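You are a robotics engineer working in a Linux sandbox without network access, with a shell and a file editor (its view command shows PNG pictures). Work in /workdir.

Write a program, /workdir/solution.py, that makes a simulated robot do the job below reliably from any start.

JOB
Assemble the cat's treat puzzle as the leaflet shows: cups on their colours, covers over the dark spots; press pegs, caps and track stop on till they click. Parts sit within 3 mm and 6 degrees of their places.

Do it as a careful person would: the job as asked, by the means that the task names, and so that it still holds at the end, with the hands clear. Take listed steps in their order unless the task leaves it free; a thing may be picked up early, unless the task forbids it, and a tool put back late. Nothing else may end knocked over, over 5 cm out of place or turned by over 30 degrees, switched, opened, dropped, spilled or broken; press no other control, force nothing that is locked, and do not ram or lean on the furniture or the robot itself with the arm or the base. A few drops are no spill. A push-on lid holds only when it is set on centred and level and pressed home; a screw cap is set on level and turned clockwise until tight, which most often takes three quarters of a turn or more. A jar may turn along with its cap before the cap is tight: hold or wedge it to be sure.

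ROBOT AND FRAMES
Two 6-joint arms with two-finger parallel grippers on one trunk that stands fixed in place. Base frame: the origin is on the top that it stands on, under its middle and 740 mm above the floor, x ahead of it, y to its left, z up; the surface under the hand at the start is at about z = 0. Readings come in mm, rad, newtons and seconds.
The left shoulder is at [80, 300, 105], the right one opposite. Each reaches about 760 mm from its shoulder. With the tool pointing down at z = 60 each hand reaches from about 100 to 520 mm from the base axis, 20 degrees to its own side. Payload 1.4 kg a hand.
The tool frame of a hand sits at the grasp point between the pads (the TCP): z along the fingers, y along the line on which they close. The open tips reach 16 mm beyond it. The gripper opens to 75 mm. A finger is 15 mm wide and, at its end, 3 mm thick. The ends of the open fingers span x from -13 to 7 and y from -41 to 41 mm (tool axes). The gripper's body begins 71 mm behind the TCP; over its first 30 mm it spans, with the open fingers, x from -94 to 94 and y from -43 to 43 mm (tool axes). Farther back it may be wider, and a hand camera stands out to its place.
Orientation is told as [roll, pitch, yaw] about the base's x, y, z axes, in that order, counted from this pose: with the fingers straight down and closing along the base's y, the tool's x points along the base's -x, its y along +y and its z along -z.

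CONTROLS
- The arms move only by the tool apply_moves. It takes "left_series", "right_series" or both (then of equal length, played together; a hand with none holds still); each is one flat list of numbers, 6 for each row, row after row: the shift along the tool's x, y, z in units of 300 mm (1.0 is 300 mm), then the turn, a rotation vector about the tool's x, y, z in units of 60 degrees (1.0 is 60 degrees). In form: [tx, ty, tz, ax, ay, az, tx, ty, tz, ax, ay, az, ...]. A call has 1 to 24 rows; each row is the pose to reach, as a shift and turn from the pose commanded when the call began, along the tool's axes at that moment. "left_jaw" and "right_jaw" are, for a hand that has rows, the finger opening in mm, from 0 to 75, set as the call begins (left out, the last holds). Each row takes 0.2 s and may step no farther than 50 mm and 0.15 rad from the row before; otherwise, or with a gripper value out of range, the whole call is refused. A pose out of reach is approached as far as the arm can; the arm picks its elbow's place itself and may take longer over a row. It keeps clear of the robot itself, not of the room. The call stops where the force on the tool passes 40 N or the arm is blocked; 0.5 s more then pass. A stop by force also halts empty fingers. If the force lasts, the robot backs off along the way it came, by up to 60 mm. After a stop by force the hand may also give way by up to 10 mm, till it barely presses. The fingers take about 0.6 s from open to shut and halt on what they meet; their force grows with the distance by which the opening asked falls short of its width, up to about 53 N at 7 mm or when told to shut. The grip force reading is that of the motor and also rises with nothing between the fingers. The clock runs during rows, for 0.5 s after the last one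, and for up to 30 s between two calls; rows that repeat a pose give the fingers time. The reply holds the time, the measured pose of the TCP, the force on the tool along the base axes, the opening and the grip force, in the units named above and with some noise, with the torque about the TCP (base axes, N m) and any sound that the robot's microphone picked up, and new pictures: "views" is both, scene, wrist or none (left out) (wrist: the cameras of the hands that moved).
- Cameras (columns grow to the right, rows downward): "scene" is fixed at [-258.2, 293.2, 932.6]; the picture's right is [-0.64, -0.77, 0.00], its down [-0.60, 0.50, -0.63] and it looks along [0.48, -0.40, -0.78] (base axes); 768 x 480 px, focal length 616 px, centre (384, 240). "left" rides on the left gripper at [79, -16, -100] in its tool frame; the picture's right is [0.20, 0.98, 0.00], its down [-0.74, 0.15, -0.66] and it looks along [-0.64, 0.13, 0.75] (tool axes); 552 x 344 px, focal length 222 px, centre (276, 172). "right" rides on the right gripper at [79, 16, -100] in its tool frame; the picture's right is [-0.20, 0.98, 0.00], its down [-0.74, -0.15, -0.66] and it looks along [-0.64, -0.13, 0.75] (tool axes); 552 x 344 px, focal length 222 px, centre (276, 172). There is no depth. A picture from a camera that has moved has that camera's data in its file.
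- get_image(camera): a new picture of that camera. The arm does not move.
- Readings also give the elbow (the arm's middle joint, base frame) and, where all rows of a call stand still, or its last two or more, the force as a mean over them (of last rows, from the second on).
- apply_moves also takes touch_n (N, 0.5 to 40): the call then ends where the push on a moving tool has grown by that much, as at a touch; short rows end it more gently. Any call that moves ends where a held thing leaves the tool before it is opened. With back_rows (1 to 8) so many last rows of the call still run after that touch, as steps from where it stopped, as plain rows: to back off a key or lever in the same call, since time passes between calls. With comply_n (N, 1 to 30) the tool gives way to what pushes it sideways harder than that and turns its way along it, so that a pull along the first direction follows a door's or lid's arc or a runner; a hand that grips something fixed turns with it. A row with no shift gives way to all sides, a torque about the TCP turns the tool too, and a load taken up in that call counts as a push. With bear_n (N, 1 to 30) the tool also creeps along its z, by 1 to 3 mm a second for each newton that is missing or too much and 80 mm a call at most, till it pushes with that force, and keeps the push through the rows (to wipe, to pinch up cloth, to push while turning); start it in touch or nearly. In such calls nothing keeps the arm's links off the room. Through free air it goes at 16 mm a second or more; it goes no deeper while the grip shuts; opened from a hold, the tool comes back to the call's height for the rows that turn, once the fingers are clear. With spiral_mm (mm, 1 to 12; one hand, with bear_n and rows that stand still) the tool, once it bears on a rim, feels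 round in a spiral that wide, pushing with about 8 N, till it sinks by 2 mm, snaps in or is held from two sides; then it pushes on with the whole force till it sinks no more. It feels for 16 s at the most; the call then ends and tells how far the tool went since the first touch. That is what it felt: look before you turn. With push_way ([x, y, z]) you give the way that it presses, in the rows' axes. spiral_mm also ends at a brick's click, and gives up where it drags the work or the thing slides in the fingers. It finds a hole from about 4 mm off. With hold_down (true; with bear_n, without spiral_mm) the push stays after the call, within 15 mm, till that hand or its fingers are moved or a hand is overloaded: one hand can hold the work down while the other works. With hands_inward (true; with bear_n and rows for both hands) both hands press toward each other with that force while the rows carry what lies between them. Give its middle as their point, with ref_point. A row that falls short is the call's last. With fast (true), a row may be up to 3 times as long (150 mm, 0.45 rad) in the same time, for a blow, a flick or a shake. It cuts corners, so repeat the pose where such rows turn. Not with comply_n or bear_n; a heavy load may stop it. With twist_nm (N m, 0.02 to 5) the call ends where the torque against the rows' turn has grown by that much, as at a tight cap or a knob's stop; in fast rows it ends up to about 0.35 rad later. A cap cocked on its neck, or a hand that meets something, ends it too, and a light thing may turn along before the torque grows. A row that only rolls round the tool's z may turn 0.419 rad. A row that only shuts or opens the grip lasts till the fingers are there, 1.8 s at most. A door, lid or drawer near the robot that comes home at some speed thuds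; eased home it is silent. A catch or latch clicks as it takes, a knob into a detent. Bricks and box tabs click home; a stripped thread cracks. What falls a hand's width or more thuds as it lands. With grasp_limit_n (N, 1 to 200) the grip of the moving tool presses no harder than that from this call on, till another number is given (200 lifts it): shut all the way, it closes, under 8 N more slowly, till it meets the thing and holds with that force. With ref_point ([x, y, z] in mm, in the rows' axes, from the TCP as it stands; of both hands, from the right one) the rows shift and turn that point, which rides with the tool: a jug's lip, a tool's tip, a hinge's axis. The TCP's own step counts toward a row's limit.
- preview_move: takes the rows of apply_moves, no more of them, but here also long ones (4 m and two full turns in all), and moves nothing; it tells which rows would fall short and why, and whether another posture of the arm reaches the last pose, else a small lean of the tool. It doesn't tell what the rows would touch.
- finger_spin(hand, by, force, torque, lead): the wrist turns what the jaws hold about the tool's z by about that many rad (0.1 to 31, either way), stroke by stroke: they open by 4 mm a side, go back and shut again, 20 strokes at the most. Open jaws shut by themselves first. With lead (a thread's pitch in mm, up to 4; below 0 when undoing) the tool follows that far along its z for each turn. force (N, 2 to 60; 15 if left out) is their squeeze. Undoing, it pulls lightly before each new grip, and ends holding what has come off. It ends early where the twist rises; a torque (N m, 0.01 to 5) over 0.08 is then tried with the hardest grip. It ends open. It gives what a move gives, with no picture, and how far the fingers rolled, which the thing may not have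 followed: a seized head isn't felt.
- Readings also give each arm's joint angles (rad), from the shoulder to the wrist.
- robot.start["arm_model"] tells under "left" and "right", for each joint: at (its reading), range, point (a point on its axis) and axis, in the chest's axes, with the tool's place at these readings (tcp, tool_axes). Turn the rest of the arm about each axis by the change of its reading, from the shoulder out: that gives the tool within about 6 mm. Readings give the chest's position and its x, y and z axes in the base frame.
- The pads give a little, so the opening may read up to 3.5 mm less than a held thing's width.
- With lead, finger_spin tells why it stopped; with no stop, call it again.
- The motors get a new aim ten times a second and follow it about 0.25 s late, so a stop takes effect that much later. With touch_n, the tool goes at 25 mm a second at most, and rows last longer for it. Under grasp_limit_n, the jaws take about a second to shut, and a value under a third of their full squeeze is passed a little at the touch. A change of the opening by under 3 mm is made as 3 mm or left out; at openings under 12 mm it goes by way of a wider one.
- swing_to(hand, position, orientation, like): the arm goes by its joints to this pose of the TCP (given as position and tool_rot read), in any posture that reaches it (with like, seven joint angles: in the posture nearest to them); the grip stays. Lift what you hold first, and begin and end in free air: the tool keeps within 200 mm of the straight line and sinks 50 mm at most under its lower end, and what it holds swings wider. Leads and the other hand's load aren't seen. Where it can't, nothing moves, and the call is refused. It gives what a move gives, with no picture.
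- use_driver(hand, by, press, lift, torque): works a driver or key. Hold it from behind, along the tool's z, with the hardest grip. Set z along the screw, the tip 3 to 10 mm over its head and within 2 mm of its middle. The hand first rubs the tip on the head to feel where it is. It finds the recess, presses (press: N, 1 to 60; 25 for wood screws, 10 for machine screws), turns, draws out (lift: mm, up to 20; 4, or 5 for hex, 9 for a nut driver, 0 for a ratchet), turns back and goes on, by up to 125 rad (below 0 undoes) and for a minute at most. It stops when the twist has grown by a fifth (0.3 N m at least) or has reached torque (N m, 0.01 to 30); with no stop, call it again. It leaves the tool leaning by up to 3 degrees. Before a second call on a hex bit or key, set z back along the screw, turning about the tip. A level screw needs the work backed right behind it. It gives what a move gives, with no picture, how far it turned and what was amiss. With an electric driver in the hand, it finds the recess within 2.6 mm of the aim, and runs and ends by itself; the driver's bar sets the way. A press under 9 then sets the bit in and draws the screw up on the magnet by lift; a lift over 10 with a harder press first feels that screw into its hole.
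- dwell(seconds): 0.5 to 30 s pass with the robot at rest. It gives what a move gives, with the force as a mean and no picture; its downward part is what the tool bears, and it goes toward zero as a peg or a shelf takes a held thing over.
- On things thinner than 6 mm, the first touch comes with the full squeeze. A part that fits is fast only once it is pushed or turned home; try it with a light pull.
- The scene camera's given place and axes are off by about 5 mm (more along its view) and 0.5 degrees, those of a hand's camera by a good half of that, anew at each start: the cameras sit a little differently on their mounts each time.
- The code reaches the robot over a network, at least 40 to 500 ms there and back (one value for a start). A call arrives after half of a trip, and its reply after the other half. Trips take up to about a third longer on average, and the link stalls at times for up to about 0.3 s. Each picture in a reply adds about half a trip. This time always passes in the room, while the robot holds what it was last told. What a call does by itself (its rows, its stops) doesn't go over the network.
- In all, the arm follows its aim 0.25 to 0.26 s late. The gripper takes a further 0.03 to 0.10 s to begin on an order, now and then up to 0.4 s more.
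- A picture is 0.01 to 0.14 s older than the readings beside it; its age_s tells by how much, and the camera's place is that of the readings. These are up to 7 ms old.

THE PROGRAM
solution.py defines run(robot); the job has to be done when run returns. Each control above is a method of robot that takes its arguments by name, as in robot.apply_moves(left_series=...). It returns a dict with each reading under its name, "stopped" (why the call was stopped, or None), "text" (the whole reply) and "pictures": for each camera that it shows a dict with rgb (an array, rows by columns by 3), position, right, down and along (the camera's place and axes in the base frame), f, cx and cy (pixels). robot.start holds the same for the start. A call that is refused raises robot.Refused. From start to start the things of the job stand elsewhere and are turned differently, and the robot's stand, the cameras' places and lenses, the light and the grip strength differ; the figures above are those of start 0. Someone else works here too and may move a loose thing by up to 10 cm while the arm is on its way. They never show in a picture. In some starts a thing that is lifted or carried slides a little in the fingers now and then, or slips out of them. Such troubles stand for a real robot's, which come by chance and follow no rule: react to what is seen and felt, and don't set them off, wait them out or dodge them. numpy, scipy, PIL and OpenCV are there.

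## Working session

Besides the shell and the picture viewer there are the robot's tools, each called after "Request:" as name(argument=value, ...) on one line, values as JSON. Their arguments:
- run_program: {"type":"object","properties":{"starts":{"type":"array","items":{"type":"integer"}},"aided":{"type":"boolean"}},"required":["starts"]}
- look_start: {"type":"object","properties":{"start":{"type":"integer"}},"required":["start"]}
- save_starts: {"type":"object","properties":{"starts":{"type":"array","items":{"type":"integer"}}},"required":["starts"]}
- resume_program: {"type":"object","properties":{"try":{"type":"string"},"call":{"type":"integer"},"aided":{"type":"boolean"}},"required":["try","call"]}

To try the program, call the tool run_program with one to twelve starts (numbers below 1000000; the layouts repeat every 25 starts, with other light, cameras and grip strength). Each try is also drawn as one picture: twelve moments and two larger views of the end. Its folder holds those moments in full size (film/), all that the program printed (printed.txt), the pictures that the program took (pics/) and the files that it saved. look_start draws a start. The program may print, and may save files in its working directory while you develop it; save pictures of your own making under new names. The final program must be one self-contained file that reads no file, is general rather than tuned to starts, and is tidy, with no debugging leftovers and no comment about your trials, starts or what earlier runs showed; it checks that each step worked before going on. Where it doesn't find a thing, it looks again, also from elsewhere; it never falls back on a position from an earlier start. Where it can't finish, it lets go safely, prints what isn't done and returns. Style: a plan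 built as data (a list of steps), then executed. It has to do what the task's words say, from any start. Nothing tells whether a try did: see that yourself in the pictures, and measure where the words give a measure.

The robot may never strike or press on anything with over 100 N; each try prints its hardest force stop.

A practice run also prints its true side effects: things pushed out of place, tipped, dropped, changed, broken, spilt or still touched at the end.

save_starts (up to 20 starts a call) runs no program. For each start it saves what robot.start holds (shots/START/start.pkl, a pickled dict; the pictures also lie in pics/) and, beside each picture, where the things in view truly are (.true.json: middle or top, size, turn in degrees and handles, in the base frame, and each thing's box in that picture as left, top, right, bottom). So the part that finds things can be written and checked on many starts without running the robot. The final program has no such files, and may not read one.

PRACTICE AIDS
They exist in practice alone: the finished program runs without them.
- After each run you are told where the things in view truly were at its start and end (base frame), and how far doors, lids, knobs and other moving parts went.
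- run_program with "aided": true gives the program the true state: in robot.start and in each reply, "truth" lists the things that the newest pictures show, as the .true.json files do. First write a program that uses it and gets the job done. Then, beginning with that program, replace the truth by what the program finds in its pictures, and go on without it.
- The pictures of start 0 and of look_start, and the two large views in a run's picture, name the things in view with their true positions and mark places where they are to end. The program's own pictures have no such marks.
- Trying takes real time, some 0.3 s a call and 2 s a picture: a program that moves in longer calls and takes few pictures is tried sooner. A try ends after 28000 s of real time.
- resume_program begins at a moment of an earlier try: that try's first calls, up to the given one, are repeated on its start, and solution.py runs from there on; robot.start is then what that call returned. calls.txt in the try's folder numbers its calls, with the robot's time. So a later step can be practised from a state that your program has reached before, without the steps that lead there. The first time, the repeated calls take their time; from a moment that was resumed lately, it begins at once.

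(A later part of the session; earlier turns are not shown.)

```bash
cd /workdir/src; cat room.py plan.py handle.py
```

```text
from spot import *

# ---------------------------------------------------------------- keeping clear of things
SPREAD = np.array([2.0, 8.0, 22.0, 42.0, 60.0])  # how far the height map is widened for each size of ball


def hand_balls(hand, opening, held=()):
    """The hand and what it holds as balls in the tool's frame: x, y, z, radius, size class."""
    balls = []
    for z, near, far, outer in [(16, 4.5, -4.5, 2.7), (10, 5.4, -9.7, 3.7), (4, 5.6, -14.7, 4.8), (-8, 4.7, -25.8, 7.2),
                                (-19, 4.8, -37, 11.4), (-31, 4.9, -50, 16), (-46, 4.5, -70, 23), (-61, 3.9, -92, 26)]:
        for x in np.linspace(near, far, 2 + int((near - far) / 17)):
            balls += [(x, side * (opening / 2 + outer), z, 0 if z > 0 else 2, 0 if z > 0 else 1) for side in (-1, 1)]
    balls += [(x, y, -82, 19, 2) for x in (-78, -44, -12) for y in (-36, 0, 36)]
    side = -1 if hand == "left" else 1
    balls += [(84, 19 * side, -111, 19, 2), (40, 10 * side, -112, 12, 2), (-44, 0, -128, 34, 3), (-44, 0, -166, 38, 3)]
    for points in held:
        balls += [(*points[k], 0, 1) for k in np.unique((points @ np.r_[np.eye(3), block(*[(-1, 1)] * 3), -np.eye(3)].T).argmax(0))]
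    return np.array(balls)


def from_segment(points, a, b):
    along = b - a
    share = np.clip(((points - a) * along).sum(-1) / ((along * along).sum(-1) + 1e-9), 0, 1)
    return np.linalg.norm(points - a - share[..., None] * along, axis=-1)


class Room:
    """A height map of the table with all that stands on it, but for one part."""

    CELL, LOW, SIZE = 2.0, np.array([-300.0, -1100.0]), (560, 1100)

    def __init__(self, world, without=None, floor=0):
        self.world = world
        board = world.gauge.board()
        bodies = [carry(board, s.points) for s in BOARD] + world.leaflet_bodies()
        bodies += [lathe([(55, 0), (55, 20)]), lathe([(40, 0), (40, 100)])]
        for x, y in ARM_BASE.values():
            bodies += [block((x - 40, x + 42), (y - 102, y + 102), (0, 3)), block((x - 39, x + 43), (y - 96, y + 96), (0, 60))]
        for part in world.parts:
            if part is not without:
                bodies += [carry(board @ part.t if part.mounted else part.t, s.points) for s in part.shapes]
        heights = np.full(self.SIZE, 255, np.uint8)
        self.paint(heights, block((-260, 745), (min(board[1, 3] - 740, -420), max(board[1, 3] + 740, 420)), (floor,)))
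        for points in sorted(bodies, key=lambda p: p[:, 2].max()):
            if points[:, 2].max() > floor:
                self.paint(heights, points)
        discs = [cv2.getStructuringElement(cv2.MORPH_ELLIPSE, (int(2 * r / self.CELL) + 1,) * 2) for r in SPREAD]
        self.maps = np.array([cv2.dilate(heights, disc) for disc in discs]).astype(np.int16)
        self.maps[self.maps == 255] = 2000

    def paint(self, heights, points):
        corners = cv2.convexHull(np.round((points[:, :2] - self.LOW)[:, ::-1] / self.CELL).astype(np.int32))
        cv2.fillConvexPoly(heights, corners, int(np.clip(np.round(points[:, 2].max()), 0, 255)))

    def height(self, points, size):
        cells = np.clip(np.round((points[..., :2] - self.LOW) / self.CELL).astype(int), 0, np.array(self.SIZE) - 1)
        return self.maps[size, cells[..., 0], cells[..., 1]]

    def clearance(self, hand, q, balls):
        """For postures q (n, 6): the height above things straight below, the same for things nearby, and the gap to the robot."""
        shoulder, elbow, knuckle, tool = arm_frames(hand, q)
        wrist = tool[:, :3, 3] - tool[:, :3, :3] @ TCP_FROM_WRIST
        inward = np.cross(np.cross((0, 0, 1), unit(shoulder - np.r_[ARM_BASE[hand], 105])), unit(wrist - knuckle))
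        links = np.stack([wrist - 58 * inward, knuckle, 0.7 * knuckle + 0.3 * elbow, 0.35 * knuckle + 0.65 * elbow, elbow], 1)
        points = np.concatenate([carry(tool, balls[:, :3]), links], 1).astype(np.float32)
        radii, sizes = np.r_[balls[:, 3], [40] * 5], np.r_[balls[:, 4], [3] * 5].astype(int)
        bottoms = points[..., 2] - radii
        near = self.height(points, sizes + 1)
        *joints, other = arm_frames(HANDS[1 - HANDS.index(hand)], PARKED)
        joints.append(other[:3, 3])
        rods = [(np.array([28.0, 0, 0]), np.array([-112.0, 0, 400]), 25)] + [(a, b, 75) for a, b in zip(joints, joints[1:])]
        gap = np.full(len(q), 60.0)
        for a, b, radius in rods:
            close = from_segment(points[:, -7:], a, b).min(1) < radius + 260
            gap[close] = np.minimum(gap[close], (from_segment(points[close], a, b) - radii).min(1) - radius)
        close = from_segment(tool[:, :3, 3], shoulder, elbow) < 290
        own = np.minimum(from_segment(points[close, :-4], shoulder[close, None], elbow[close, None]) - 42,
                         np.linalg.norm(points[close, :-4] - np.r_[ARM_BASE[hand], 100], axis=-1) - 66)
        gap[close] = np.minimum(gap[close], (own - radii[:-4]).min(1))
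        return (bottoms - self.height(points, sizes)).min(1), np.where((near > 3) | (sizes > 0), bottoms - near, 99).min(1), gap

    def posture_costs(self, hand, tools, balls, rise=40):
        """The cost of working at each tool pose and coming down onto it from above; infinite where that can't be done."""
        low, high = joints_for(hand, tools), joints_for(hand, shifted(tools, (0, 0, rise)))
        margin = np.minimum(joint_margin(low), joint_margin(high))
        costs = np.full(len(tools), np.inf)
        can = np.flatnonzero((margin > 0.05) & (np.abs(high - low).max(-1, initial=0, where=margin[:, None] > 0) < 0.7))
        if len(can):
            below, nearby, gap = self.clearance(hand, low[can], balls)
            gap = np.minimum(gap, self.clearance(hand, high[can], balls[::3])[2])
            cost = 3 * ramp(margin[can], 0.2, 0.05) + 3 * ramp(nearby, 6, -10) + 5 * ramp(gap, 22, 5)
            costs[can] = np.where((below > -0.5) & (gap > 5), cost, np.inf)
        return costs

    def route(self, hand, start, goal, balls):
        """A joint path from start to goal that keeps clear, as low and short as it can be; None if there is none."""
        def raised(q, by):
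            up = joints_for(hand, shifted(forward(hand, q), (0, 0, by)))
            return np.clip(up, JOINT_LOW + 0.05, JOINT_HIGH - 0.05) if np.isfinite(up).all() else q - (0, by / 600, 0, 0, 0, 0)

        ways = [[raised(start, a), raised(goal, b)] for a, b in ((0, 0), (25, 25), (50, 10), (10, 50), (55, 55), (90, 90), (140, 140), (200, 200))]
        for lean, elbow in ((0.1, 1.4), (-0.2, 1.3), (0.5, 0.9)):
            high = [np.array([q[0], lean, elbow, 1.3, 0, q[5]]) for q in (start, goal)]
            ways += [[raised(start, by), *vias, raised(goal, by)] for by in (10, 70) for vias in (high, [np.mean(high, 0)])]
        best = (np.inf, None)
        for way in ways:
            stops = [start, *way, goal]
            path = np.concatenate([np.linspace(a, b, 2 + int((np.abs(b - a) * (1, 1, 1, 0.6, 0.5, 0.3)).max() / 0.025))[1:] for a, b in zip(stops, stops[1:])])
            if len(path) < best[0]:
                below, nearby, gap = self.clearance(hand, path, balls)
                cost = len(path) + (8 * ramp(nearby, 16, -5) + 12 * ramp(below, 16, 0) + 4 * ramp(gap, 25, 5)).sum()
                if below.min() > min(1, below[0] - 1) and gap.min() > min(4, gap[0] - 1) and cost < best[0]:
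                    best = (cost, path)
        return best[1]
from room import *

# ---------------------------------------------------------------- choosing holds, and stops on the table in between
PAD = np.array([-1.0, 0.0, 11.5])  # the point between the fingertips that goes on a part's grip point
YAWS = deg(np.arange(0, 360, 15))
LEANS = (-53, -45, -30, -15, 0, 15, 30, 37, 45)
BETWEEN = (np.arange(24)[:, None] - np.arange(24)) % 24
REGRASP = 14.0
UP, SIDE, OVER = range(3)


def hold_of(part, yaw, lean):
    """The tool's pose in the part's frame."""
    axes = tool_axes(yaw, lean)
    return pose(part.grip - axes @ PAD, axes)


def rest_of(t):
    return UP if t[2, 2] > 0.7 else OVER if t[2, 2] < -0.7 else SIDE


def turned_to(t, direction):
    """A round part's pose, turned about its axis till its y axis lies nearest to that direction."""
    x, y, _ = t[:3, :3].T @ direction
    return t @ pose(rotation=rot(2, np.arctan2(-x, y)))


class Transfer:
    """The cheapest way for a part from where it lies to its poses on the board, over free spots where it is taken anew.

    A mode is a way of resting (the part's tilt) together with a lean of the tool."""

    def __init__(self, world, part, goals):
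        self.world, self.part, self.goals = world, part, goals
        self.room = Room(world, part)
        self.balls = {hand: hand_balls(hand, part.width + 13) for hand in HANDS}
        self.tilts = {UP: (0,), SIDE: (0, 90, -90), OVER: (0, 90, -90, 180)}[rest_of(part.t)]
        self.modes = [(tilt, lean) for tilt in self.tilts for lean in LEANS]
        tilts, leans = np.array(self.modes).T
        self.rests = np.abs(tilts) // 90
        misfit = np.abs(wrap(deg((leans - tilts)[:, None] - (leans - tilts))))
        links = np.where(misfit < deg(9), misfit * 25, np.inf)
        self.turnable = np.where((self.rests[:, None] != SIDE) | (np.arange(24) == 0), 0, np.inf)
        self.spots = self.free_spots()
        costs = self.costs_at(self.spots)
        last = np.full((2, len(self.modes), 24), np.inf)
        for n, hand in enumerate(HANDS):
            for m, lean in enumerate(LEANS):
                if abs(lean) <= 30:
                    last[n, m] = self.goal_costs(hand, hold_of(part, YAWS, deg(lean)))
        last = last.reshape(2, len(self.modes), part.symmetry, -1).min(2)
        self.holding = last = np.tile(last, part.symmetry)
        for _ in range(3):
            picks = (costs[..., None] + (self.holding + self.turnable)[:, None][..., BETWEEN]).min((0, 3))
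            self.lying = REGRASP + np.stack([picks[:, self.rests == rest].min(1, initial=np.inf) for rest in range(3)], 1)
            if part.round:
                self.lying[:, ::2] = self.lying[:, ::2].min(-1, keepdims=True)
            puts = (costs[..., None] + self.lying[:, self.rests][..., BETWEEN]).min((1, 3)) + self.turnable
            self.holding = np.minimum(last, (links[..., None] + puts[:, None]).min(2))

    def free_spots(self):
        """Up to 28 places on the table, roomy ones first, spread over both arms' reach."""
        grid = np.stack(np.meshgrid(np.arange(120, 560, 20.0), self.world.gauge.x[-2] + np.arange(-540, 541, 20.0)), -1).reshape(-1, 2)
        free = cv2.distanceTransform((self.room.maps[0] == 0).astype(np.uint8), cv2.DIST_L2, 5) * Room.CELL
        space = free[tuple(np.round((grid - Room.LOW) / Room.CELL).astype(int).T)]
        reach = np.min([np.linalg.norm(grid - base, axis=1) for base in ARM_BASE.values()], 0)
        worth = np.minimum(space, 110) - 0.1 * np.abs(reach - 290)
        spots = []
        for k in np.argsort(-worth):
            apart = all(np.linalg.norm(grid[k] - s) > 65 for s in spots)
            if space[k] > np.linalg.norm((self.part.points - self.part.grip)[:, :2], axis=1).max() + 24 and apart and len(spots) < 28:
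                spots.append(grid[k])
        return np.array(spots)

    def tools_at(self, places, turn=0.0):
        """Tool poses for each place, mode and yaw."""
        return np.stack([self.part.resting(places[:, None], turn + YAWS + np.pi * (tilt < 0), deg(tilt)) @ hold_of(self.part, 0, deg(lean - tilt))
                         for tilt, lean in self.modes], 1)

    def costs_at(self, places, turn=0.0):
        tools = self.tools_at(places, turn)
        costs = np.array([self.room.posture_costs(hand, tools.reshape(-1, 4, 4), self.balls[hand]) for hand in HANDS])
        return costs.reshape(2, *tools.shape[:3]) + (np.array(self.modes)[:, 1:] / 30) ** 2

    def goal_costs(self, hand, holds, turn=np.eye(4)):
        tools = [self.world.gauge.board() @ goal @ turn @ holds for goal in self.goals]
        balls = hand_balls(hand, self.part.width + 9)
        return np.max([self.room.posture_costs(hand, t, balls) + (np.arccos(np.clip(-t[:, 2, 2], -1, 1)) / 0.17) ** 2 for t in tools], 0)

    def picks(self):
        """The ways to take the part, best first: cost, hand, tool pose and the width between the fingers."""
        part, rest = self.part, rest_of(self.part.t)
        turn = np.arctan2(*part.t[1::-1, 2 if rest == SIDE else 0])
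        place = carry(part.t, part.grip)[None]
        after = self.holding + self.turnable
        after = after.min(-1, keepdims=True) if part.round and rest != SIDE else after
        costs = self.costs_at(place, turn)[:, 0] + after + np.where(self.rests == rest, 0, np.inf)[:, None]
        tools = self.tools_at(place, turn)[0]
        options = [(costs[n, m, k], HANDS[n], tools[m, k], part.width) for n, m, k in np.argwhere(np.isfinite(costs))]
        if rest == SIDE and part.round:
            leans = np.tile(LEANS, 2)
            axes = tool_axes(turn + np.repeat([-1, 1], len(LEANS)) * np.pi / 2, deg(leans))
            tools = pose(carry(part.t, (0, 0, part.length / 2)) - axes @ PAD, axes)
            for hand in HANDS:
                costs = self.room.posture_costs(hand, tools, hand_balls(hand, part.length + 13)) + (leans / 30) ** 2
                options += [(cost + self.lying[:, SIDE].min() + 2 * REGRASP, hand, t, part.length) for cost, t in zip(costs, tools)]
        return sorted((o for o in options if np.isfinite(o[0])), key=lambda o: o[0])

    def puts(self, hand, held):
        """Where to bring a part with the pose `held` in the tool's frame, best first: cost, whether it is the goal, turn or pose."""
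        part, hold = self.part, inv(held)
        turns = pose(rotation=rot(2, np.arange(part.symmetry) * 2 * np.pi / part.symmetry))
        options = [(cost, True, turn) for cost, turn in zip(self.goal_costs(hand, hold, turns), turns)]
        for tilt in self.tilts:
            for off in (0, -8, 8) if part.round else (0,):
                poses = part.resting(self.spots[:, None], YAWS + np.pi * (tilt < 0), deg(tilt + off)).reshape(-1, 4, 4)
                tools = poses @ hold
                costs = self.room.posture_costs(hand, tools, self.balls[hand]) + self.lying[:, abs(tilt) // 90].ravel() + abs(off) / 2
                costs += np.linalg.norm(tools[:, :2, 3] - self.world.arms[hand].tool[:2, 3], axis=1) / 250
                options += [(costs[k], False, poses[k]) for k in np.argsort(costs)[:6]]
        return sorted((o for o in options if np.isfinite(o[0])), key=lambda o: o[0])
from plan import *

# ---------------------------------------------------------------- taking, carrying and setting down
RISE = np.array([0.0, 0.0, 40.0])
UPWARD = np.array([0.0, 0.0, 1.0])
TIPS = np.array([(6.2, 16.0), (-7.3, 16.0)])  # x and z of a fingertip's corners


class Trouble(Exception):
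    """Something did not go as planned; the step is begun anew from what is seen then."""


class Hands:
    """Moves of the two arms, one at a time, and the part that is in hand."""

    def __init__(self, world):
        self.world, self.gauge = world, world.gauge
        self.arm = self.part = self.held = None

    def held_bodies(self):
        return [carry(self.held, s.points) for s in self.part.shapes] if self.part else []

    def look(self):
        return self.world.picture(self.arm, self.held_bodies())

    def use(self, hand, room=None):
        if self.arm is not None and self.arm.hand != hand:
            self.travel(PARKED, room or Room(self.world), look=False)
        self.arm = self.world.arms[hand]

    def travel(self, goal, room, jaw=None, look=True):
        """Go to these joint angles by a clear way."""
        arm = self.arm
        path = room.route(arm.hand, arm.q, goal, hand_balls(arm.hand, max(arm.opening, jaw or 0), self.held_bodies()))
        if path is None:
            raise Trouble("no clear way")
        arm.follow(path, rest=int(look), look=look, jaw=jaw)
        if arm.halted:
            raise Trouble("the arm was stopped on its way")

    def go(self, tool, room, jaw=None):
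        goal = joints_for(self.arm.hand, tool)
        if joint_margin(goal) < 0.01:
            raise Trouble("out of reach")
        self.travel(goal, room, jaw)

    def slide(self, tool, speed=14, look=False, **options):
        """Go straight to a tool pose, as far as the joints allow."""
        path = self.arm.line(tool)
        path = path[:np.r_[joint_margin(path) > 0.005, False].argmin()]
        if len(path):
            self.arm.follow(path, speed, rest=int(look), look=look, **options)

    def touch_down(self, tool, point, beyond=4.0):
        """Come down past a tool pose till something stops the hand; gives the height above that pose, or None."""
        for depth in (beyond, beyond + 4, beyond + 8):
            target = shifted(tool, -depth * UPWARD)
            self.arm.nudge(target, point, rows=4, free=False)
            height = -self.arm.miss(tool, point)[2]
            if height > 2 - depth:
                return height
        return None

    def feel_table(self, tool):
        """Set the open fingertips on the table at this tool pose, to learn its true height."""
        arm = self.arm
        tips = np.array([(x, side * (arm.opening / 2 + 1), z) for x, z in TIPS for side in (-1, 1)])
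        level = shifted(tool, -carry(tool, tips)[:, 2].min() * UPWARD)
        self.slide(shifted(level, 4 * UPWARD))
        height = self.touch_down(level, PAD)
        print("  table at %.1f" % (99 if height is None else height), end="")  #D
        if height is None or height > 7:
            raise Trouble("the table is not where it should be")
        stance, tip = arm.stance(), pose(tips[carry(arm.tool, tips)[:, 2].argmin()])
        self.gauge.learn_touch(lambda x: stance.tool(x) @ tip, 0.0)

    def grasp(self, part, hold, width, picture):
        """Come down on a part that the picture shows, shut the fingers and lift it. `hold` is the tool's pose on it."""
        arm = self.arm
        if part.round:
            self.feel_table(part.t @ hold)
            before = part.t  #D
            part.t = self.world.sight_part(picture, part, part.t, (6, 6, 0.1), (0.003, 0.003, 0.1), 8).pose
            print(" shift", (part.t - before)[:3, 3].round(1), end="")  #D
            self.slide(part.t @ hold, 8)
        else:
            self.slide(shifted(part.t @ hold, UPWARD))
        tool = part.t @ hold
        if arm.halted or arm.settle(tool, PAD, within=0.8, tries=3) > 4:
            raise Trouble("the hand did not get down to the part")
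        arm.stay(3, jaw=0, grasp_limit_n=part.squeeze)
        held = inv(arm.tool) @ part.t
        self.width = arm.opening
        if not width - 6 < arm.opening < width + 4:
            raise Trouble("the fingers did not close on the part")
        if part.round and width == part.width:
            held = turned_to(held, (0, 1, 0))
            held = held @ pose(part.grip, rot(0, -np.arcsin(-held[1, 2]))) @ pose(-part.grip)
        held[1, 3] -= carry(held, part.grip if width == part.width else (0, 0, part.length / 2))[1]
        self.part, self.held = part, held
        self.slide(shifted(tool, RISE), look=True)

    def fit_held(self, picture, shift, turn, reach=0):
        tool = inv(self.gauge.mount(self.arm.hand))
        spread = in_own_axes(self.held, shift, turn)
        start = slide_onto_edges(picture, self.part.shapes, tool @ self.held, reach, picture.gripper) if reach else None
        fit = fit_outline(picture, self.part.shapes, tool @ self.held, spread, (5, 3, 2, 2), start, picture.gripper)
        fit.pose = inv(tool) @ fit.t
        return fit

    def release(self, clear=13):
        arm = self.arm
        self.part.t = arm.tool @ self.held
        arm.stay(2, jaw=self.width + clear + 2, free=False)
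        self.part = self.held = None
        self.slide(shifted(arm.tool, RISE), look=True)

    def set_down(self, t, room):
        """Put the part in hand on the table at the pose t."""
        tool = t @ inv(self.held)
        self.go(shifted(tool, RISE * 0.6), room)
        self.slide(shifted(tool, 3 * UPWARD), 10)
        height = self.touch_down(tool, PAD, 3.0)
        print("  down at %.1f" % (99 if height is None else height), end="")  #D
        self.release()
```

```bash
cd /workdir/src; cat survey.py; cd ..; cat exp/dev.py exp/ex.py exp/ex2.py solution.py; ls tmp; ls runs
```

```text
from handle import *

# ---------------------------------------------------------------- looking round
LANDMARKS = np.array([(*place, 0) for place in [*WELLS.values(), *POSTS, STOP_HOLE, PINS[0], (-170, TRACK), (-83, TRACK), (145, -70)]])


class Survey:
    """Views of the table from the hands' cameras, and how often each patch of it has been seen."""

    def __init__(self, hands):
        self.hands, self.world, self.gauge = hands, hands.world, hands.gauge
        self.views = []
        self.random = np.random.default_rng(0)

    def lay_out(self):
        """The patches of the table where a loose part may lie."""
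        cells = block(np.arange(30, 680, 30.0), self.gauge.x[-2] + np.arange(-600, 601, 30.0), (10,))
        self.cells = cells[Room(self.world).height(cells, 0) < 25]
        self.seen = np.zeros(len(self.cells))

    def in_sight(self, hand, cameras, points):
        """From 0 to 1 for each camera pose and point: how well the point shows there."""
        lens = Picture(self.world.robot.start["pictures"][hand])
        mask = self.world.gripper_mask(lens, hand, 75)
        seen_at = carry(inv(cameras), points)
        pixels, far = lens.project(seen_at), np.linalg.norm(seen_at, axis=-1)
        steep = (cameras[:, None, 2, 3] - points[:, 2]) / far
        return lens.inside(pixels, 14) * (lens.at(mask, pixels) == 0) * (seen_at[..., 2] > 0) * ramp(far, 560, 380) * ramp(steep, 0.35, 0.65)

    def stands(self, hand, room):
        """Postures from which a hand's camera looks down on the table."""
        q = self.random.uniform((-2.0, -0.7, 0.7, -0.4, -0.7, -1.95), (2.0, 1.2, 2.6, 1.43, 0.7, 1.95), (16000, 6))
        tools, mount = forward(hand, q), self.gauge.mount(hand)
        q = q[(tools[:, 2, 3] > 95) & (tools[:, 2, 3] < 280) & (tools[:, 2, :3] @ mount[:3, 2] < -0.55) & (tools[:, 2, 2] < -0.6)]
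        below, nearby, gap = room.clearance(hand, q, hand_balls(hand, 75))
        q = q[(below > 15) & (nearby > 5) & (gap > 35)]
        return q, forward(hand, q) @ mount

    def view(self, q, room, reach=0):
        hands = self.hands
        hands.travel(q, room, jaw=75)
        picture = hands.look()
        fit = self.world.sight_board(picture, reach)
        self.views.append(picture)
        self.seen += self.in_sight(hands.arm.hand, picture.stance.camera()[None], self.cells)[0]
        return picture, fit

    def calibrate(self, hand, room):
        """Look at the board from postures that differ as much as they can."""
        self.hands.use(hand, room)
        q, cameras = self.stands(hand, room)
        shows = self.in_sight(hand, cameras, carry(self.gauge.board(), LANDMARKS)).mean(1)
        covers = self.in_sight(hand, cameras, self.cells)
        novelty, good = np.full(len(q), 1.0), 0
        for _ in range(12):
            worth = ramp(shows / shows.max(), 0.15, 0.75) * novelty * (1 + covers @ 0.3 ** self.seen / 150) if good > 1 else shows * np.minimum(novelty, 0.6)
            k = worth.argmax()
            novelty = np.minimum(novelty if good else 9, np.linalg.norm((q - q[k]) * (1, 1.5, 1, 1, 1, 0.5), axis=1))
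            picture, fit = self.view(q[k], room, np.inf if good < 2 else 0)
            print(hand, "cal", fit.agree, fit.seen, round(shows[k], 2), q[k].round(1))  #D
            good += fit.trusted
            if good <= 2:
                self.world.sight_fingers(self.hands.arm, picture)
            if good == 7:
                return
        raise Trouble("the board was not seen well enough")

    def sweep(self, hand, room, wanted, least):
        """Take the view that shows most of the wanted patches, if it shows enough of them."""
        q, cameras = self.stands(hand, room)
        worth = self.in_sight(hand, cameras, self.cells) @ wanted
        if worth.max() < least:
            return None
        self.hands.use(hand, room)
        return self.view(q[worth.argmax()], room)[0]
import sys,pickle,time
sys.path.insert(0,'/workdir/src')
import numpy as np
np.set_printoptions(precision=2,suppress=True,linewidth=200)
class Log:
    """wraps robot, logs every call"""
    def __init__(s,robot):
        s._r=robot; s.log=[]; s.tag=''; s.start=robot.start; s.Refused=robot.Refused; s.truth={}; s.n=0
        s.note(robot.start)
    def note(s,o):
        s.last_truth=o.get('truth') or getattr(s,'last_truth',None)
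    def __getattr__(s,name):
        f=getattr(s._r,name)
        def g(**k):
            o=f(**k); s.n+=1; s.note(o); s.log.append(dict(n=s.n,name=name,args=k,tag=s.tag,o=o)); return o
        return g
    def save(s): pickle.dump(dict(start=s.start,log=s.log),open('log.pkl','wb'))
import sys; sys.path.insert(0,'/workdir/exp')
from dev import *
from world import *
from PIL import Image
def overlay(pic,items,name,sc=2,crop=None):
    im=cv2.resize((pic.rgb*255).astype(np.uint8),None,fx=sc,fy=sc,interpolation=cv2.INTER_CUBIC)
    for S,t,hid in items:
        pts,n,o=outline(pic,S,t,hid)
        for p in pic.project(carry(t,pts)): cv2.circle(im,tuple(np.round((p+.5)*sc-.5).astype(int).tolist()),0,(255,0,255),-1)
    Image.fromarray(im[::-1,::-1]).save(name)
def hop(arm,T,z=120,**k):
    def up(T):
        for zz in np.arange(max(z,T[2,3]),T[2,3]-1,-5):
            U=T.copy();U[2,3]=zz
            if joint_margin(joints_for(arm.hand,U))>0.04: return U
        return T
    a,b=up(arm.tool),up(T)
    p1=arm.line(a); qb=joints_for(arm.hand,b)
    return arm.follow(np.r_[p1,np.linspace(p1[-1],qb,30),arm.line(T,b)],**k)
def view_pose(cam_at,target,mount,yaw,lean):
    R=tool_axes(yaw,lean); C=R@mount[:3,:3]
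    d=cam_at; c=np.array(target,float)-C[:,2]*d
    return pose(c-R@mount[:3,3],R)
def calibrate(W,hand,n=5,say=True):
    arm=W.arms[hand]; g=W.gauge; B=g.board(); rng=np.random.default_rng(0); cands=[]
    for _ in range(1500):
        T=view_pose(rng.uniform(200,320),carry(B,[rng.uniform(-90,90),rng.uniform(-30,30),0]),g.mount(hand),rng.uniform(-np.pi,np.pi),rng.uniform(-.3,.6))
        q=joints_for(hand,T)
        if joint_margin(q)>0.08 and T[2,3]>100 and T[0,3]<480 and np.hypot(*T[:2,3])>200 and np.hypot(*(T[:2,3]-ARM_BASE[hand]))>200: cands.append((q,T))
    Q=np.array([c[0] for c in cands]); pick=[np.linalg.norm(Q-np.median(Q,0),axis=1).argmin()]
    while len(pick)<n: pick.append(np.min([np.linalg.norm((Q-Q[i])*[1,1,1,1,1,.5],axis=1) for i in pick],0).argmax())
    for k,i in enumerate(pick):
        hop(arm,cands[i][1],rest=1,look=True,jaw=75); P=W.picture(arm); ff=W.sight_fingers(arm,P); P=W.picture(arm)
        before=arm.tool; f=W.sight_board(P,np.inf if k<2 else 0); d=untwist(inv(before)@arm.tool)
        if say: print('cal',k,'fing %.2f'%ff.share,'board',f.agree,f.seen,'corr',d[:3].round(1),np.degrees(d[3:]).round(1),'miss',(before[:3,3]-cands[i][1][:3,3]).round(1))
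def setup(robot):
    r=Log(robot); W=World(r); P=Picture(robot.start['pictures']['scene'])
    b=match_board(P,P.place,deg(np.arange(0,360,8))); b=match_board(P,P.place,b[3]+deg(np.arange(-6,7,2))); W.gauge.set_board(*b[1:])
    return r,W
def truth_pose(t,kind):
    yaw=deg(t['yaw']); c=np.array(t['centre'],float)
    if t['tilt']<5:
        T=pose((c[0],c[1],t['foot_top_z'][0]),rot(2,yaw))
        return T@pose((-23,0,0)) if kind=='cover' else T
    return None
GRIP={'slider':(0,0,23),'cover':(44,0,18.5),'cap':(0,0,11.5),'peg':(0,0,23),'stop':(0,0,32),'cup':(0,0,36)}
def hold_for(kind,phi,lean,pad=(-1,0,8)):
    R=tool_axes(phi,lean); return pose(np.array(GRIP[kind],float)-R@np.array(pad,float),R)
def best_phi(hand,kind,Ts,lean=0,prefer=None):
    ph=deg(np.arange(0,360,5)); m=[]
    for p in ph: m.append(min(joint_margin(joints_for(hand,shifted(T@hold_for(kind,p,lean),[0,0,z]))) for T in Ts for z in (0,45)))
    m=np.minimum(m,0.15)
    if prefer is not None: m=m-0.01*np.abs(wrap(ph-prefer))
    return ph[np.argmax(m)],max(m)
def pick(W,arm,part,hold,opening=40,limit=200,name='p'):
    hop(arm,shifted(part.t@hold,[0,0,45]),rest=1,look=True,jaw=opening); P=W.picture(arm)
    f=W.sight_part(P,part,part.t,(10,10,.5),(.005,.005,.2),reach=25); print(name,'part',f.agree,f.seen,(f.pose[:3,3]-part.t[:3,3]).round(1)); overlay(P,[(part.shapes,f.t,P.gripper)],name+'_pre.png')
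    G=f.pose@hold; arm.follow(arm.line(shifted(G,[0,0,15])),speed=20); e=arm.settle(shifted(G,[0,0,15]),(0,0,10),within=1)
    arm.follow(arm.line(G),speed=10); e=arm.settle(G,(0,0,10),within=.7); 
    arm.stay(5,jaw=0,grasp_limit_n=limit,look=True); print(' at',round(e,1),'open',arm.opening,'force',arm.reply[arm.hand+'_grip_force'],(arm.tool[:3,3]-G[:3,3]).round(1))
    held=inv(arm.tool)@f.pose
    arm.follow(arm.line(shifted(G,[0,0,45])),speed=20,rest=1,look=True)
    return sight_held(W,arm,part,held,name+'_held')[0]
def sight_held(W,arm,part,held,name,shift=(1.5,1.5,.7),turn=(.03,.03,.05)):
    P=W.picture(arm,[carry(held,s.points) for s in part.shapes]); tool=inv(W.gauge.mount(arm.hand))
    f=fit_outline(P,part.shapes,tool@held,np.r_[shift,turn],(6,4,2.5,2),hidden=P.gripper)
    new=inv(tool)@f.t; d=untwist(inv(held)@new); print(' held',f.agree,f.seen,d[:3].round(1),np.degrees(d[3:]).round(1),end='')
    fb=W.sight_board(P); print(' board',fb.agree,fb.seen)
    overlay(P,[(part.shapes,f.t,P.gripper),(BOARD,fb.t,P.hidden)],name+'.png'); return new,P
def where(W,arm,held):
    t=inv(W.gauge.board())@arm.tool@held; return np.r_[t[:3,3],np.degrees(Rotation.from_matrix(t[:3,:3]).as_euler('xyz'))].round(1)
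from handle import *
sys.path.insert(0,'/workdir/tmp')
from lay import things
from t2 import part_of
def setup2(robot,s,leaf):
    r,W=setup(robot); W.leaflet=[leaf]; W.parts=[part_of(t) for t in things(s) if 'board' not in t['name']]
    return r,W,Hands(W)
def show(H,P,name,extra=()):
    items=[(BOARD,inv(P.stance.camera())@H.gauge.board(),P.hidden)]+list(extra)
    if H.part: items.append((H.part.shapes,inv(H.gauge.mount(H.arm.hand))@H.held,P.gripper))
    overlay(P,items,name+'.png')
def fetch(H,part,goals,name):
    W=H.world
    for k in range(5):
        tr=Transfer(W,part,goals); cost,hand,tool,width=tr.picks()[0]; H.use(hand); hold=inv(part.t)@tool
        H.go(shifted(tool,RISE),Room(W),width+15); P=H.look(); f=W.sight_part(P,part,part.t,(10,10,.5),(.01,.01,.2),reach=25)
        print(name,k,'cost %.0f'%cost,hand,'part',f.agree,f.seen,(f.pose[:3,3]-part.t[:3,3]).round(1),end=' '); show(H,P,f'{name}{k}pre',[(part.shapes,f.t,P.gripper)])
        t=turned_to(f.pose,part.t[:3,1]) if part.round else f.pose
        H.grasp(part,t,t@hold,width); P=H.look(); f=H.sight_held(P,.5); show(H,P,f'{name}{k}held')
        d=untwist(hold@H.held); print('open',H.width,'held',f.agree,f.seen,d[:3].round(1),np.degrees(d[3:]).round(1))
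        cost,final,t=tr.puts(hand,H.held)[0]
        if final: return t,tr.room
        H.set_down(t,tr.room); P=H.look(); t=part.resting(carry(t,part.grip),np.arctan2(*t[1::-1,2 if rest_of(t)==SIDE else 0]),rest_of(t)*np.pi/2)
        f=W.sight_part(P,part,t,(5,5,.5),(.01,.01,.1),reach=10); part.t=t; print('   put',t[:3,3].round(),rest_of(t),f.agree,f.seen,(f.pose[:3,3]-t[:3,3]).round(1)); show(H,P,f'{name}{k}put',[(part.shapes,f.t,P.gripper)])
def at(H,goal):
    t=inv(H.gauge.board()@goal)@H.arm.tool@H.held; return np.r_[t[:3,3],np.degrees(Rotation.from_matrix(t[:3,:3]).as_euler('xyz'))].round(1)
def relook(H,name=None,doubt=.5):
    P=H.look(); fb=H.world.sight_board(P); f=H.sight_held(P,doubt)
    if name: show(H,P,name)
    return '%d/%d %d/%d'%(fb.agree,fb.seen,f.agree,f.seen)
def sounds(o):
    keys=('clock','left_','right_','chest','right joints','left joints')
    return ' / '.join(l for l in o['text'].split('\n') if not l.startswith(keys))[:250]
def align(H,goal,z,room,name):
    T=lambda z: shifted(H.gauge.board()@goal,(0,0,z))@inv(H.held)
    H.go(T(z+18),room); print('  hover',relook(H,name+'h'),at(H,goal))
    H.slide(T(z),10); H.arm.settle(T(z),H.held[:3,3],tries=2); print('  low',relook(H,name+'l'),at(H,goal))
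    H.arm.settle(T(z),H.held[:3,3]); print('  set',at(H,goal)); return T
from ex import *
import os
def tr_of(r,kind,near):
    c=[t for t in (r.last_truth or []) if kind in t['name']]
    if not c: return None
    t=min(c,key=lambda t:np.linalg.norm(np.array(t['centre'])-near)); return t
def tru(r,H):
    "true pose of held part relative to true board"
    T=r.last_truth or []; b=[t for t in T if 'board' in t['name']]
    t=tr_of(r,H.part.kind,H.arm.tool[:3,3])
    if not b or not t: return ''
    p=carry(inv(pose((*b[0]['centre'][:2],30),rot(2,deg(b[0]['yaw'])))),t['centre'])
    return 'true %s t%d b%s'%(p.round(1),t['tilt'],(b[0]['centre'][:2],b[0]['yaw']))
def fetch(r,H,part,goals,name):
    W=H.world
    for k in range(5):
        tr=Transfer(W,part,goals); cost,hand,tool,width=tr.picks()[0]; H.use(hand); hold=inv(part.t)@tool
        H.go(shifted(tool,RISE),Room(W),width+15); P=H.look(); f=W.sight_part(P,part,part.t,(10,10,.2),(.003,.003,.2),reach=25)
        print(name,k,'cost %.0f'%cost,hand,'lean %.0f'%np.degrees(np.arcsin(tool[2,0])),'part',f.agree,f.seen,(f.pose[:3,3]-part.t[:3,3]).round(1),end=' '); show(H,P,f'{name}{k}pre',[(part.shapes,f.t,P.gripper)])
        part.t=turned_to(f.pose,part.t[:3,1]) if part.round else f.pose
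        H.grasp(part,hold,width,P); P=H.look(); f=H.fit_held(P,(1.2,.4,.5),(.01,.02,.03))
        d=untwist(inv(H.held)@f.pose); H.held=f.pose; show(H,P,f'{name}{k}held'); print(' open',H.width,'held',f.agree,f.seen,d[:3].round(1),np.degrees(d[3:]).round(1))
        cost,final,t=tr.puts(hand,H.held)[0]
        if final: return t,tr.room
        H.set_down(t,tr.room); P=H.look(); t=part.resting(carry(t,part.grip),np.arctan2(*t[1::-1,2 if rest_of(t)==SIDE else 0]),rest_of(t)*np.pi/2)
        f=W.sight_part(P,part,t,(5,5,.2),(.003,.003,.1),reach=10); part.t=f.pose; print('   put',t[:3,3].round(),rest_of(t),f.agree,f.seen,(f.pose[:3,3]-t[:3,3]).round(1)); show(H,P,f'{name}{k}put',[(part.shapes,f.t,P.gripper)])
def relook(H,name=None,learn=True):
    P=H.look(); fb=H.world.sight_board(P) if learn else H.world.fit_board(P); f=H.fit_held(P,(1.5,.7,1),(.02,.04,.04)); d=untwist(inv(H.held)@f.pose)
    if name: show(H,P,name)
    return 'b%d/%d h%d/%d %s%s'%(fb.agree,fb.seen,f.agree,f.seen,d[:3].round(1),np.degrees(d[3:]).round(0))
def align(r,H,goal,z,room,name):
    T=lambda z,dx=0,dy=0: shifted(H.gauge.board()@shifted(goal,(dx,dy,0)),(0,0,z))@inv(H.held)
    H.gauge.loosen_board(1.5)
    H.go(T(z+18),room); print('  hover',relook(H,name+'h'),at(H,goal))
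    H.slide(T(z),10); H.arm.settle(T(z),H.held[:3,3],tries=1); print('  low',relook(H,name+'l'),at(H,goal))
    H.arm.settle(T(z),H.held[:3,3]); print('  set',at(H,goal)); return T
def own_press(r,H,goal,name,Fs=(4,8,12,16,20,25,30,35,0)):
    arm=H.arm; h=arm.hand; aim=arm.aim.copy(); J=jacobian(h,arm.q,H.held[:3,3])[:3]; q0=arm.read
    for F in Fs:
        r.tag='press'; arm.send([aim+J.T@[0,0,-F]/STIFFNESS]*3,free=False,look=F==0); print('   F',F,at(H,goal),arm.reply[h+'_mean force'],((arm.read-q0)*1000).round(),arm.reply['stopped'] or '',sounds(arm.reply))
        if arm.halted: break
    r.tag=''; print('   after',relook(H,name+'p',False),tru(r,H))
def bear(r,H,goal,name,Fs=(8,16,24,30),**k):
    arm=H.arm; h=arm.hand
    for F in Fs:
        r.tag='bear'; arm.stay(10,bear_n=F,free=False,**k); print('   bear',F,at(H,goal),arm.reply.get(h+'_mean force'),arm.reply['stopped'] or '',sounds(arm.reply))
    r.tag=''; print('   after',relook(H,name+'p',False),tru(r,H))
def descend(r,H,goal,T,zs):
    for z in zs:
        H.arm.nudge(T(z),H.held[:3,3],rows=3,free=False); print('   z',z,at(H,goal),H.arm.reply[H.arm.hand+'_ft_force'],sounds(H.arm.reply))
def done(H,part,goal,name,clear=9):
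    H.release(clear); part.t=goal; part.mounted=True; P=H.look(); H.gauge.loosen_board(1.5); H.world.sight_board(P); B=H.gauge.board()
    f=H.world.sight_part(P,part,B@goal,(2,2,3),(.03,.03,.05),reach=6); print('   left at',(inv(B@goal)@f.pose)[:3,3].round(1),f.agree,f.seen); show(H,P,name+'e',[(part.shapes,f.t,P.gripper)])
import sys; sys.path.insert(0,'/workdir/exp')
from ex2 import *
from survey import *
def run(robot):
    r,W=setup(robot); H=Hands(W); S=Survey(H); g=W.gauge; info=[]
    try:
        S.lay_out(); W.leaflet=[pose((505,g.x[-2]+d,0)) for d in (-130,130)]; room=Room(W,floor=55)
        H.use('right',room)
        for hand in HANDS:
            S.calibrate(hand,room)
            for k in range(5):
                if S.sweep(hand,room,ramp(S.seen,1.6,0.3),12) is None: break
            print(hand,'swept',k,'unseen',(S.seen<.5).sum(),len(S.seen))
            arm=H.arm; rr=Room(W)
            for lean in (0,-40,25):
                tools=np.array([g.board()@pose(np.array([u,v,20.0]),tool_axes(y,deg(lean))) for y in YAWS for u,v in ((70,-30),(100,-60),(10,10))])
                c=rr.posture_costs(hand,tools,hand_balls(hand,8))
                if not np.isfinite(c.min()): continue
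                T=tools[c.argmin()]; H.go(shifted(T,(0,0,60)),room,jaw=8); H.slide(shifted(T,(0,0,8)),look=True); P=H.look(); f=W.sight_board(P)
                tips=np.array([(x,s*5,z) for x,z in TIPS for s in (-1,1)]); level=shifted(T,(0,0,30-carry(T,tips)[:,2].min())); H.slide(shifted(level,(0,0,4))); h=H.touch_down(level,PAD)
                arm.stay(look=True,free=False); P=H.look(); f2=W.fit_board(P); h2=carry(inv(f2.t)@inv(g.mount(hand)),tips)[:,2].min()
                print(hand,'TOUCH lean',lean,f.agree,f.seen,'h %.1f seen %.1f'%(h,h2),arm.reply[hand+'_ft_force'],g.terms(hand)[4][:3]); H.slide(shifted(T,(0,0,60)))
        H.use('left',room); scene=r.get_image(camera='scene')
        print('board',g.x[-3:-1],np.degrees(g.x[-1]),[(t['centre'],t['yaw']) for t in r.start['truth'] if 'board' in t['name']])
    finally:
        for p in S.views: p.rgb=(p.rgb*255).round().astype(np.uint8); del p.soft,p.hsv
        pickle.dump(dict(views=S.views,gauge=g),open('views.pkl','wb')); r.save()
__pycache__
a.png
b.png
ba.py
c0.png
cal.pkl
cal.py
cal2.py
cal3.pkl
cal3.py
cal4.py
col.py
fake.py
fba.py
geo.py
lay.py
leaf.npy
leaf.py
lg.py
m.py
m0.png
m12.png
m16.png
m20.png
m24.png
m4.png
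m8.png
mont.py
paw.py
pba.py
pba2.py
plot.py
selfc.py
selfc2.py
show.py
sight0.pkl
sight4.pkl
stiff.py
t1.py
t2.py
t3.py
t4.py
t5.py
t6.py
tri.py
vw.py
002_start1
004_start1
005_start1
006_start0
007_start11
007_start25
008_start10
009_start10
010_start0
011_start0
011_start1
011_start10
011_start11
012_start25
013_start0
013_start25
014_start0
014_start25
015_start0
016_start0
016_start1
016_start2
016_start3
016_start4
016_start5
016_start6
016_start7
```

```bash
cd /workdir/tmp; cat lay.py vw.py lg.py m.py; sed -n 1,25p t2.py; cat cal4.py | head -60; cat t6.py | head -50
```

```text
import json,pickle,numpy as np,sys
from PIL import Image,ImageDraw
def things(s):
    out={}
    for ss in (s,s+25):
        for c in ('scene','left','right'):
            try: T=json.load(open(f'/workdir/shots/{ss}/pics/000_{c}.true.json'))['things']
            except: continue
            for t in T: out[(t['name'],tuple(t['centre'][:2]))]=t
    return list(out.values())
if __name__=='__main__':
  W=Image.new('RGB',(5*400,5*230),'white'); D=ImageDraw.Draw(W)
  col=dict(red='red',yellow='gold',green='green',blue='blue',teal='teal',swivel='purple',track='black',pivot='gray',orange='orange')
  for s in range(25):
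    ox,oy=(s%5)*400+200,(s//5)*230+185; f=lambda x,y:(ox-y*.2,oy-x*.2); T=things(s); d=pickle.load(open(f'/workdir/shots/{s}/start.pkl','rb'))
    D.rectangle([ox-199,oy-184,ox+199,oy+44],outline='lightgray'); D.text((ox-195,oy-180),f'{s} n={len(T)-1}',fill='black')
    for p in [(60,300),(60,-300),(0,0)]: x,y=f(*p); D.ellipse([x-9,y-9,x+9,y+9],outline='black')
    for h in('left','right'): x,y=f(*d[h+'_position'][:2]); D.line([x-5,y,x+5,y],fill='magenta'); D.line([x,y-5,x,y+5],fill='magenta')
    for t in T:
        c=t['centre']
        if 'board' in t['name']:
            a=np.radians(t['yaw']); R=np.array([[np.cos(a),-np.sin(a)],[np.sin(a),np.cos(a)]]); D.polygon([f(*(c[:2]+R@np.array(v))) for v in[(-180,-100),(180,-100),(180,100),(-180,100)]],outline='brown'); x,y=f(*(c[:2]+R@np.array([122,32]))); D.ellipse([x-8,y-8,x+8,y+8],outline='orange')
        else: x,y=f(*c[:2]); r=t['size'][0]*.1+1; D.ellipse([x-r,y-r,x+r,y+r],fill=col.get(t['name'].split()[0],'pink'))
  W.save('a.png')
import sys; sys.path.insert(0,'/workdir/exp')
from ex2 import *
from survey import *
import glob
def revive(p):
    p.rgb=p.rgb.astype(np.float32)/255; p.soft=cv2.GaussianBlur(p.rgb,(0,0),.6); p.hsv=hsv_of(p.soft); return p
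def loadv(run):
    d=sorted(glob.glob(f'/workdir/runs/{run}'))[-1]; V=pickle.load(open(d+'/views.pkl','rb')); L=pickle.load(open(d+'/log.pkl','rb'))
    W=World(type('R',(),dict(start=L['start']))()); W.gauge=V['gauge']
    T={}
    for o in [L['start']]+[e['o'] for e in L['log']]:
        for t in o.get('truth') or []: T[(t['name'],tuple(t['centre'][:2]))]=t
    return W,[revive(p) for p in V['views']],list(T.values()),L
def tile(ims,cols,sc=1):
    h,w=ims[0].shape[:2]; out=np.zeros((h*((len(ims)+cols-1)//cols),w*cols,3),np.uint8)
    for k,i in enumerate(ims): out[k//cols*h:k//cols*h+h,k%cols*w:k%cols*w+w]=i if i.dtype==np.uint8 else (np.clip(i,0,1)*255).astype(np.uint8)
    Image.fromarray(cv2.resize(out,None,fx=sc,fy=sc,interpolation=cv2.INTER_AREA if sc<1 else cv2.INTER_CUBIC)).save('/workdir/tmp/a.png')
import sys,pickle; sys.path.insert(0,'/workdir/exp')
from ex import *
def load(run):
    import glob
    return pickle.load(open(sorted(glob.glob(f'/workdir/runs/{run}*/log.pkl'))[-1],'rb'))
def extra(o):
    keys=('clock','left_','right_','chest','right joints','left joints')
    return ' / '.join(l for l in o['text'].split('\n') if not l.startswith(keys))
if __name__=='__main__':
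    L=load(sys.argv[1])['log']; a,b=int(sys.argv[2]),int(sys.argv[3])
    for e in L[a-1:b]:
        h='left' if 'left_series' in e['args'] or e['args'].get('hand')=='left' else 'right'; o=e['o']
        if 'clock' not in o: print(e['n'],e['name']); continue
        s=np.reshape(e['args'].get(h+'_series',np.zeros(6)),(-1,6))
        print(e['n'],e['tag'],h[0],len(s),(s[-1]*[300,300,300,60,60,60]).round(1),o[h+'_position'],joints_for(h,read_pose(o,h)),o[h+'_ft_force'],o[h+'_opening'],o['stopped'] or '',extra(o)[:300])
import sys
from PIL import Image,ImageDraw
# m.py cols scale crop(x0,y0,x1,y1 or -) files...
cols=int(sys.argv[1]); sc=float(sys.argv[2]); crop=None if sys.argv[3]=='-' else tuple(map(int,sys.argv[3].split(',')))
ims=[(f,Image.open(f).convert('RGB')) for f in sys.argv[4:]]
ims=[(f,i.crop(crop) if crop else i) for f,i in ims]
w=int(max(i.width for f,i in ims)*sc);h=int(max(i.height for f,i in ims)*sc)
W=Image.new('RGB',(w*cols,h*((len(ims)+cols-1)//cols))); D=ImageDraw.Draw(W)
for k,(f,i) in enumerate(ims):
    W.paste(i.resize((int(i.width*sc),int(i.height*sc)),Image.BICUBIC),((k%cols)*w,(k//cols)*h)); D.text(((k%cols)*w+3,(k//cols)*h+3),f[-28:],fill=(255,255,0))
W.save('/workdir/tmp/a.png')
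import sys; sys.path.insert(0,'/workdir/src')
from plan import *
import pickle,time
from lay import things
np.set_printoptions(precision=2,suppress=True,linewidth=200)
NAMES={'slider':('slider','teal'),'stop':('stop','black'),'cover':('cover','purple'),'cap':('cap','white'),'peg':('peg','orange')}
def part_of(t):
    w=t['name'].split(); kind,col=NAMES.get(w[-1],('cup',w[0])); p=Part(kind,col); c=np.array(t['centre'],float); yaw=deg(t['yaw'])
    if t['tilt']<20: p.t=pose((c[0],c[1],t['foot_top_z'][0]),rot(2,yaw))@pose((-23*(kind=='cover'),0,0))
    else: p.t=pose(c,rot(2,yaw)@rot(1,deg(t['tilt'])))@pose((0,0,-p.length/2))
    return p
def goals(p):
    if p.kind=='slider': return [pose((u,-64,0)) for u in (26,-50,-127)]
    if p.kind=='stop': return [pose((*STOP_HOLE,-10))]
    if p.kind=='cover': return [pose((*POSTS[0],0))]
    if p.kind=='cap': return [pose((*POSTS[0],8))]
    if p.kind=='peg': return [pose((*PINS[1],0))]
    return [pose((*WELLS[p.colour],-18))]
if __name__=='__main__':
 for s in map(int,sys.argv[1:]):
    class R: start=pickle.load(open(f'/workdir/shots/{s}/start.pkl','rb'))
    W=World(R); T=things(s); b=[t for t in T if 'board' in t['name']][0]
    W.gauge.set_board(*b['centre'][:2],deg(b['yaw'])); W.leaflet=pose((545,b['centre'][1],0))
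    for a in W.arms.values(): a.read=PARKED
    W.parts=[part_of(t) for t in T if t is not b]; print(s,end=': ')
from vw import *
from scipy.optimize import least_squares
import kin
D=pickle.load(open('cal3.pkl','rb'))
for d in D:
    d['q']=np.array([o[0] for o in d['obs']]); d['sl']=np.array([o[1] for o in d['obs']]); d['G']=gravity(d['h'],d['q']); d['T']=np.array([o[2] for o in d['obs']])
names='gain1 gain2 gain3 gain4 gain5 gain6 sag2 sag3 sag4 sag5 play1 play2 play3 play4 play5 play6 upper fore wrist bx by bz tcpx tcpy tcpz tilt'.split()
def res(z,d,c,raw=False):
    c=dict(zip(names,c)); gain=np.array([c['gain%d'%j] for j in range(1,7)])*1e-3
    sag=(np.array([0,.4+c['sag2'],2.8+c['sag3'],10.5+c['sag4'],-5.5+c['sag5'],0])+z[6:12]*[0,.6,1,4,4,0])*1e-3
    play=PLAY+np.array([c['play%d'%j] for j in range(1,7)])*1e-3+z[12:18]*(.0004+PLAY/4)
    q=d['q']+z[:6]*.035+sag*d['G']-play*d['sl']+gain*d['q']
    kin.UPPER,kin.FORE,kin.WRIST=264+c['upper'],252.24+c['fore'],74+c['wrist']
    t=forward(d['h'],q)@pose((c['tcpx'],c['tcpy'],c['tcpz'])); sg=1 if d['h']=='left' else -1
    t=shifted(t,(c['bx'],c['by']*sg,c['bz'])); base=np.r_[ARM_BASE[d['h']],0]
    ax=np.c_[-np.sin(q[:,0]),np.cos(q[:,0]),0*q[:,0]]*d['G'][:,1:2]*c['tilt']*1e-3
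    t=pose(base)@twist(np.c_[0*ax,ax])@pose(-base)@t
    cam=t@d['mount']@twist(z[18:24]*[1,1,1,.004,.004,.004]); b=d['board']+z[24:27]*[.3,.3,.005]
    e=inv(cam)@pose((b[0],b[1],30),rot(2,b[2]))@inv(d['T'])
    r=np.c_[e[:,:3,3],Rotation.from_matrix(e[:,:3,:3]).as_rotvec()*300]
    return r if raw else np.r_[r.ravel()/.7,z]
def solve(c):
    Z=[least_squares(res,np.zeros(27),args=(d,c),loss='soft_l1',f_scale=2).x for d in D]; return Z
c=np.zeros(len(names)); Z=solve(c); R=[res(z,d,c,True) for z,d in zip(Z,D)]
print('rms',np.concatenate(R).std(0),[round(float(r.std()),2) for r in R])
# shared terms by Schur complement
for it in range(2):
    Hs=np.eye(len(c))/25; gs=c/25; cost=0
    for z,d in zip(Z,D):
        r=res(z,d,c); w=1/np.sqrt(np.sqrt(1+(r/2)**2)); Jz=np.array([res(z+e*1e-3,d,c)-r for e in np.eye(27)]).T*1e3*w[:,None]; Jc=np.array([res(z,d,c+e*1e-3)-r for e in np.eye(len(c))]).T*1e3*w[:,None]
        A=Jc-Jz@np.linalg.solve(Jz.T@Jz,Jz.T@Jc); Hs+=A.T@A; gs=gs+A.T@(r*w); cost+=(r*w)@(r*w)
    if it==0: print('single',{n:(round(-gs[i]/Hs[i,i],1),round(gs[i]**2/Hs[i,i])) for i,n in enumerate(names) if gs[i]**2/Hs[i,i]>10},cost)
    c=c-np.linalg.solve(Hs,gs); Z=solve(c)
R=[res(z,d,c,True) for z,d in zip(Z,D)]; print('rms',np.concatenate(R).std(0),[round(float(r.std()),2) for r in R],cost)
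print({n:'%.1f+-%.1f'%(v,s) for n,v,s in zip(names,c,np.sqrt(np.diag(np.linalg.inv(Hs))))}); print('z sd',np.std(Z,0))
from vw import *
O={**pickle.load(open('sight0.pkl','rb')),**pickle.load(open('sight4.pkl','rb'))}
from collections import defaultdict
good=defaultdict(list); bad=defaultdict(list); dirs=defaultdict(lambda:[0,0])
for s,(S,T,leaf) in O.items():
    for d in S:
        kind=KIND_OF[d['colour']]; tt=[t for t in T if kind in t['name'] and (kind!='cup' or d['colour'] in t['name']) and np.linalg.norm(np.array(t['centre'])-d['c'])<32]
        row=(d['match'],d['agree']/max(d['seen'],1),d['agree'],d['far'],s,d['k'],*d['c'][:2])
        if tt:
            good[kind].append(row); t=tt[0]
            if d['match']>.6:
              if kind in('peg','stop'): e=wrap(np.arctan2(d['t'][1,2],d['t'][0,2])-deg(t['yaw'])); dirs[kind][int(abs(e)<.3 or (kind=='stop' and abs(e)>2.85))]+=1
              if kind in('slider','cover'): e=wrap(np.arctan2(d['t'][1,0],d['t'][0,0])-deg(t['yaw'])); dirs[kind][int(abs(e)<.2 or (kind=='slider' and abs(e)>2.95))]+=1
        else:
            mates=[e for e in S if e['colour']==d['colour'] and np.linalg.norm(e['c']-d['c'])<30]
            bad[kind].append(row+(len(mates),))
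for k in good:
    G=np.array(good[k]); print(k,len(G),'match',np.percentile(G[:,0],[5,25,50]),'share',np.percentile(G[:,1],[5,25,50]),'dir',dirs[k])
    B=np.array(bad[k]).reshape(-1,9); B=B[B[:,0]>.55]
    if k=='peg': B=B[B[:,-1]<2]
    print('  bad',len(bad[k]),len(B)); print(B[np.argsort(-B[:,0]*B[:,1])][:6])
```

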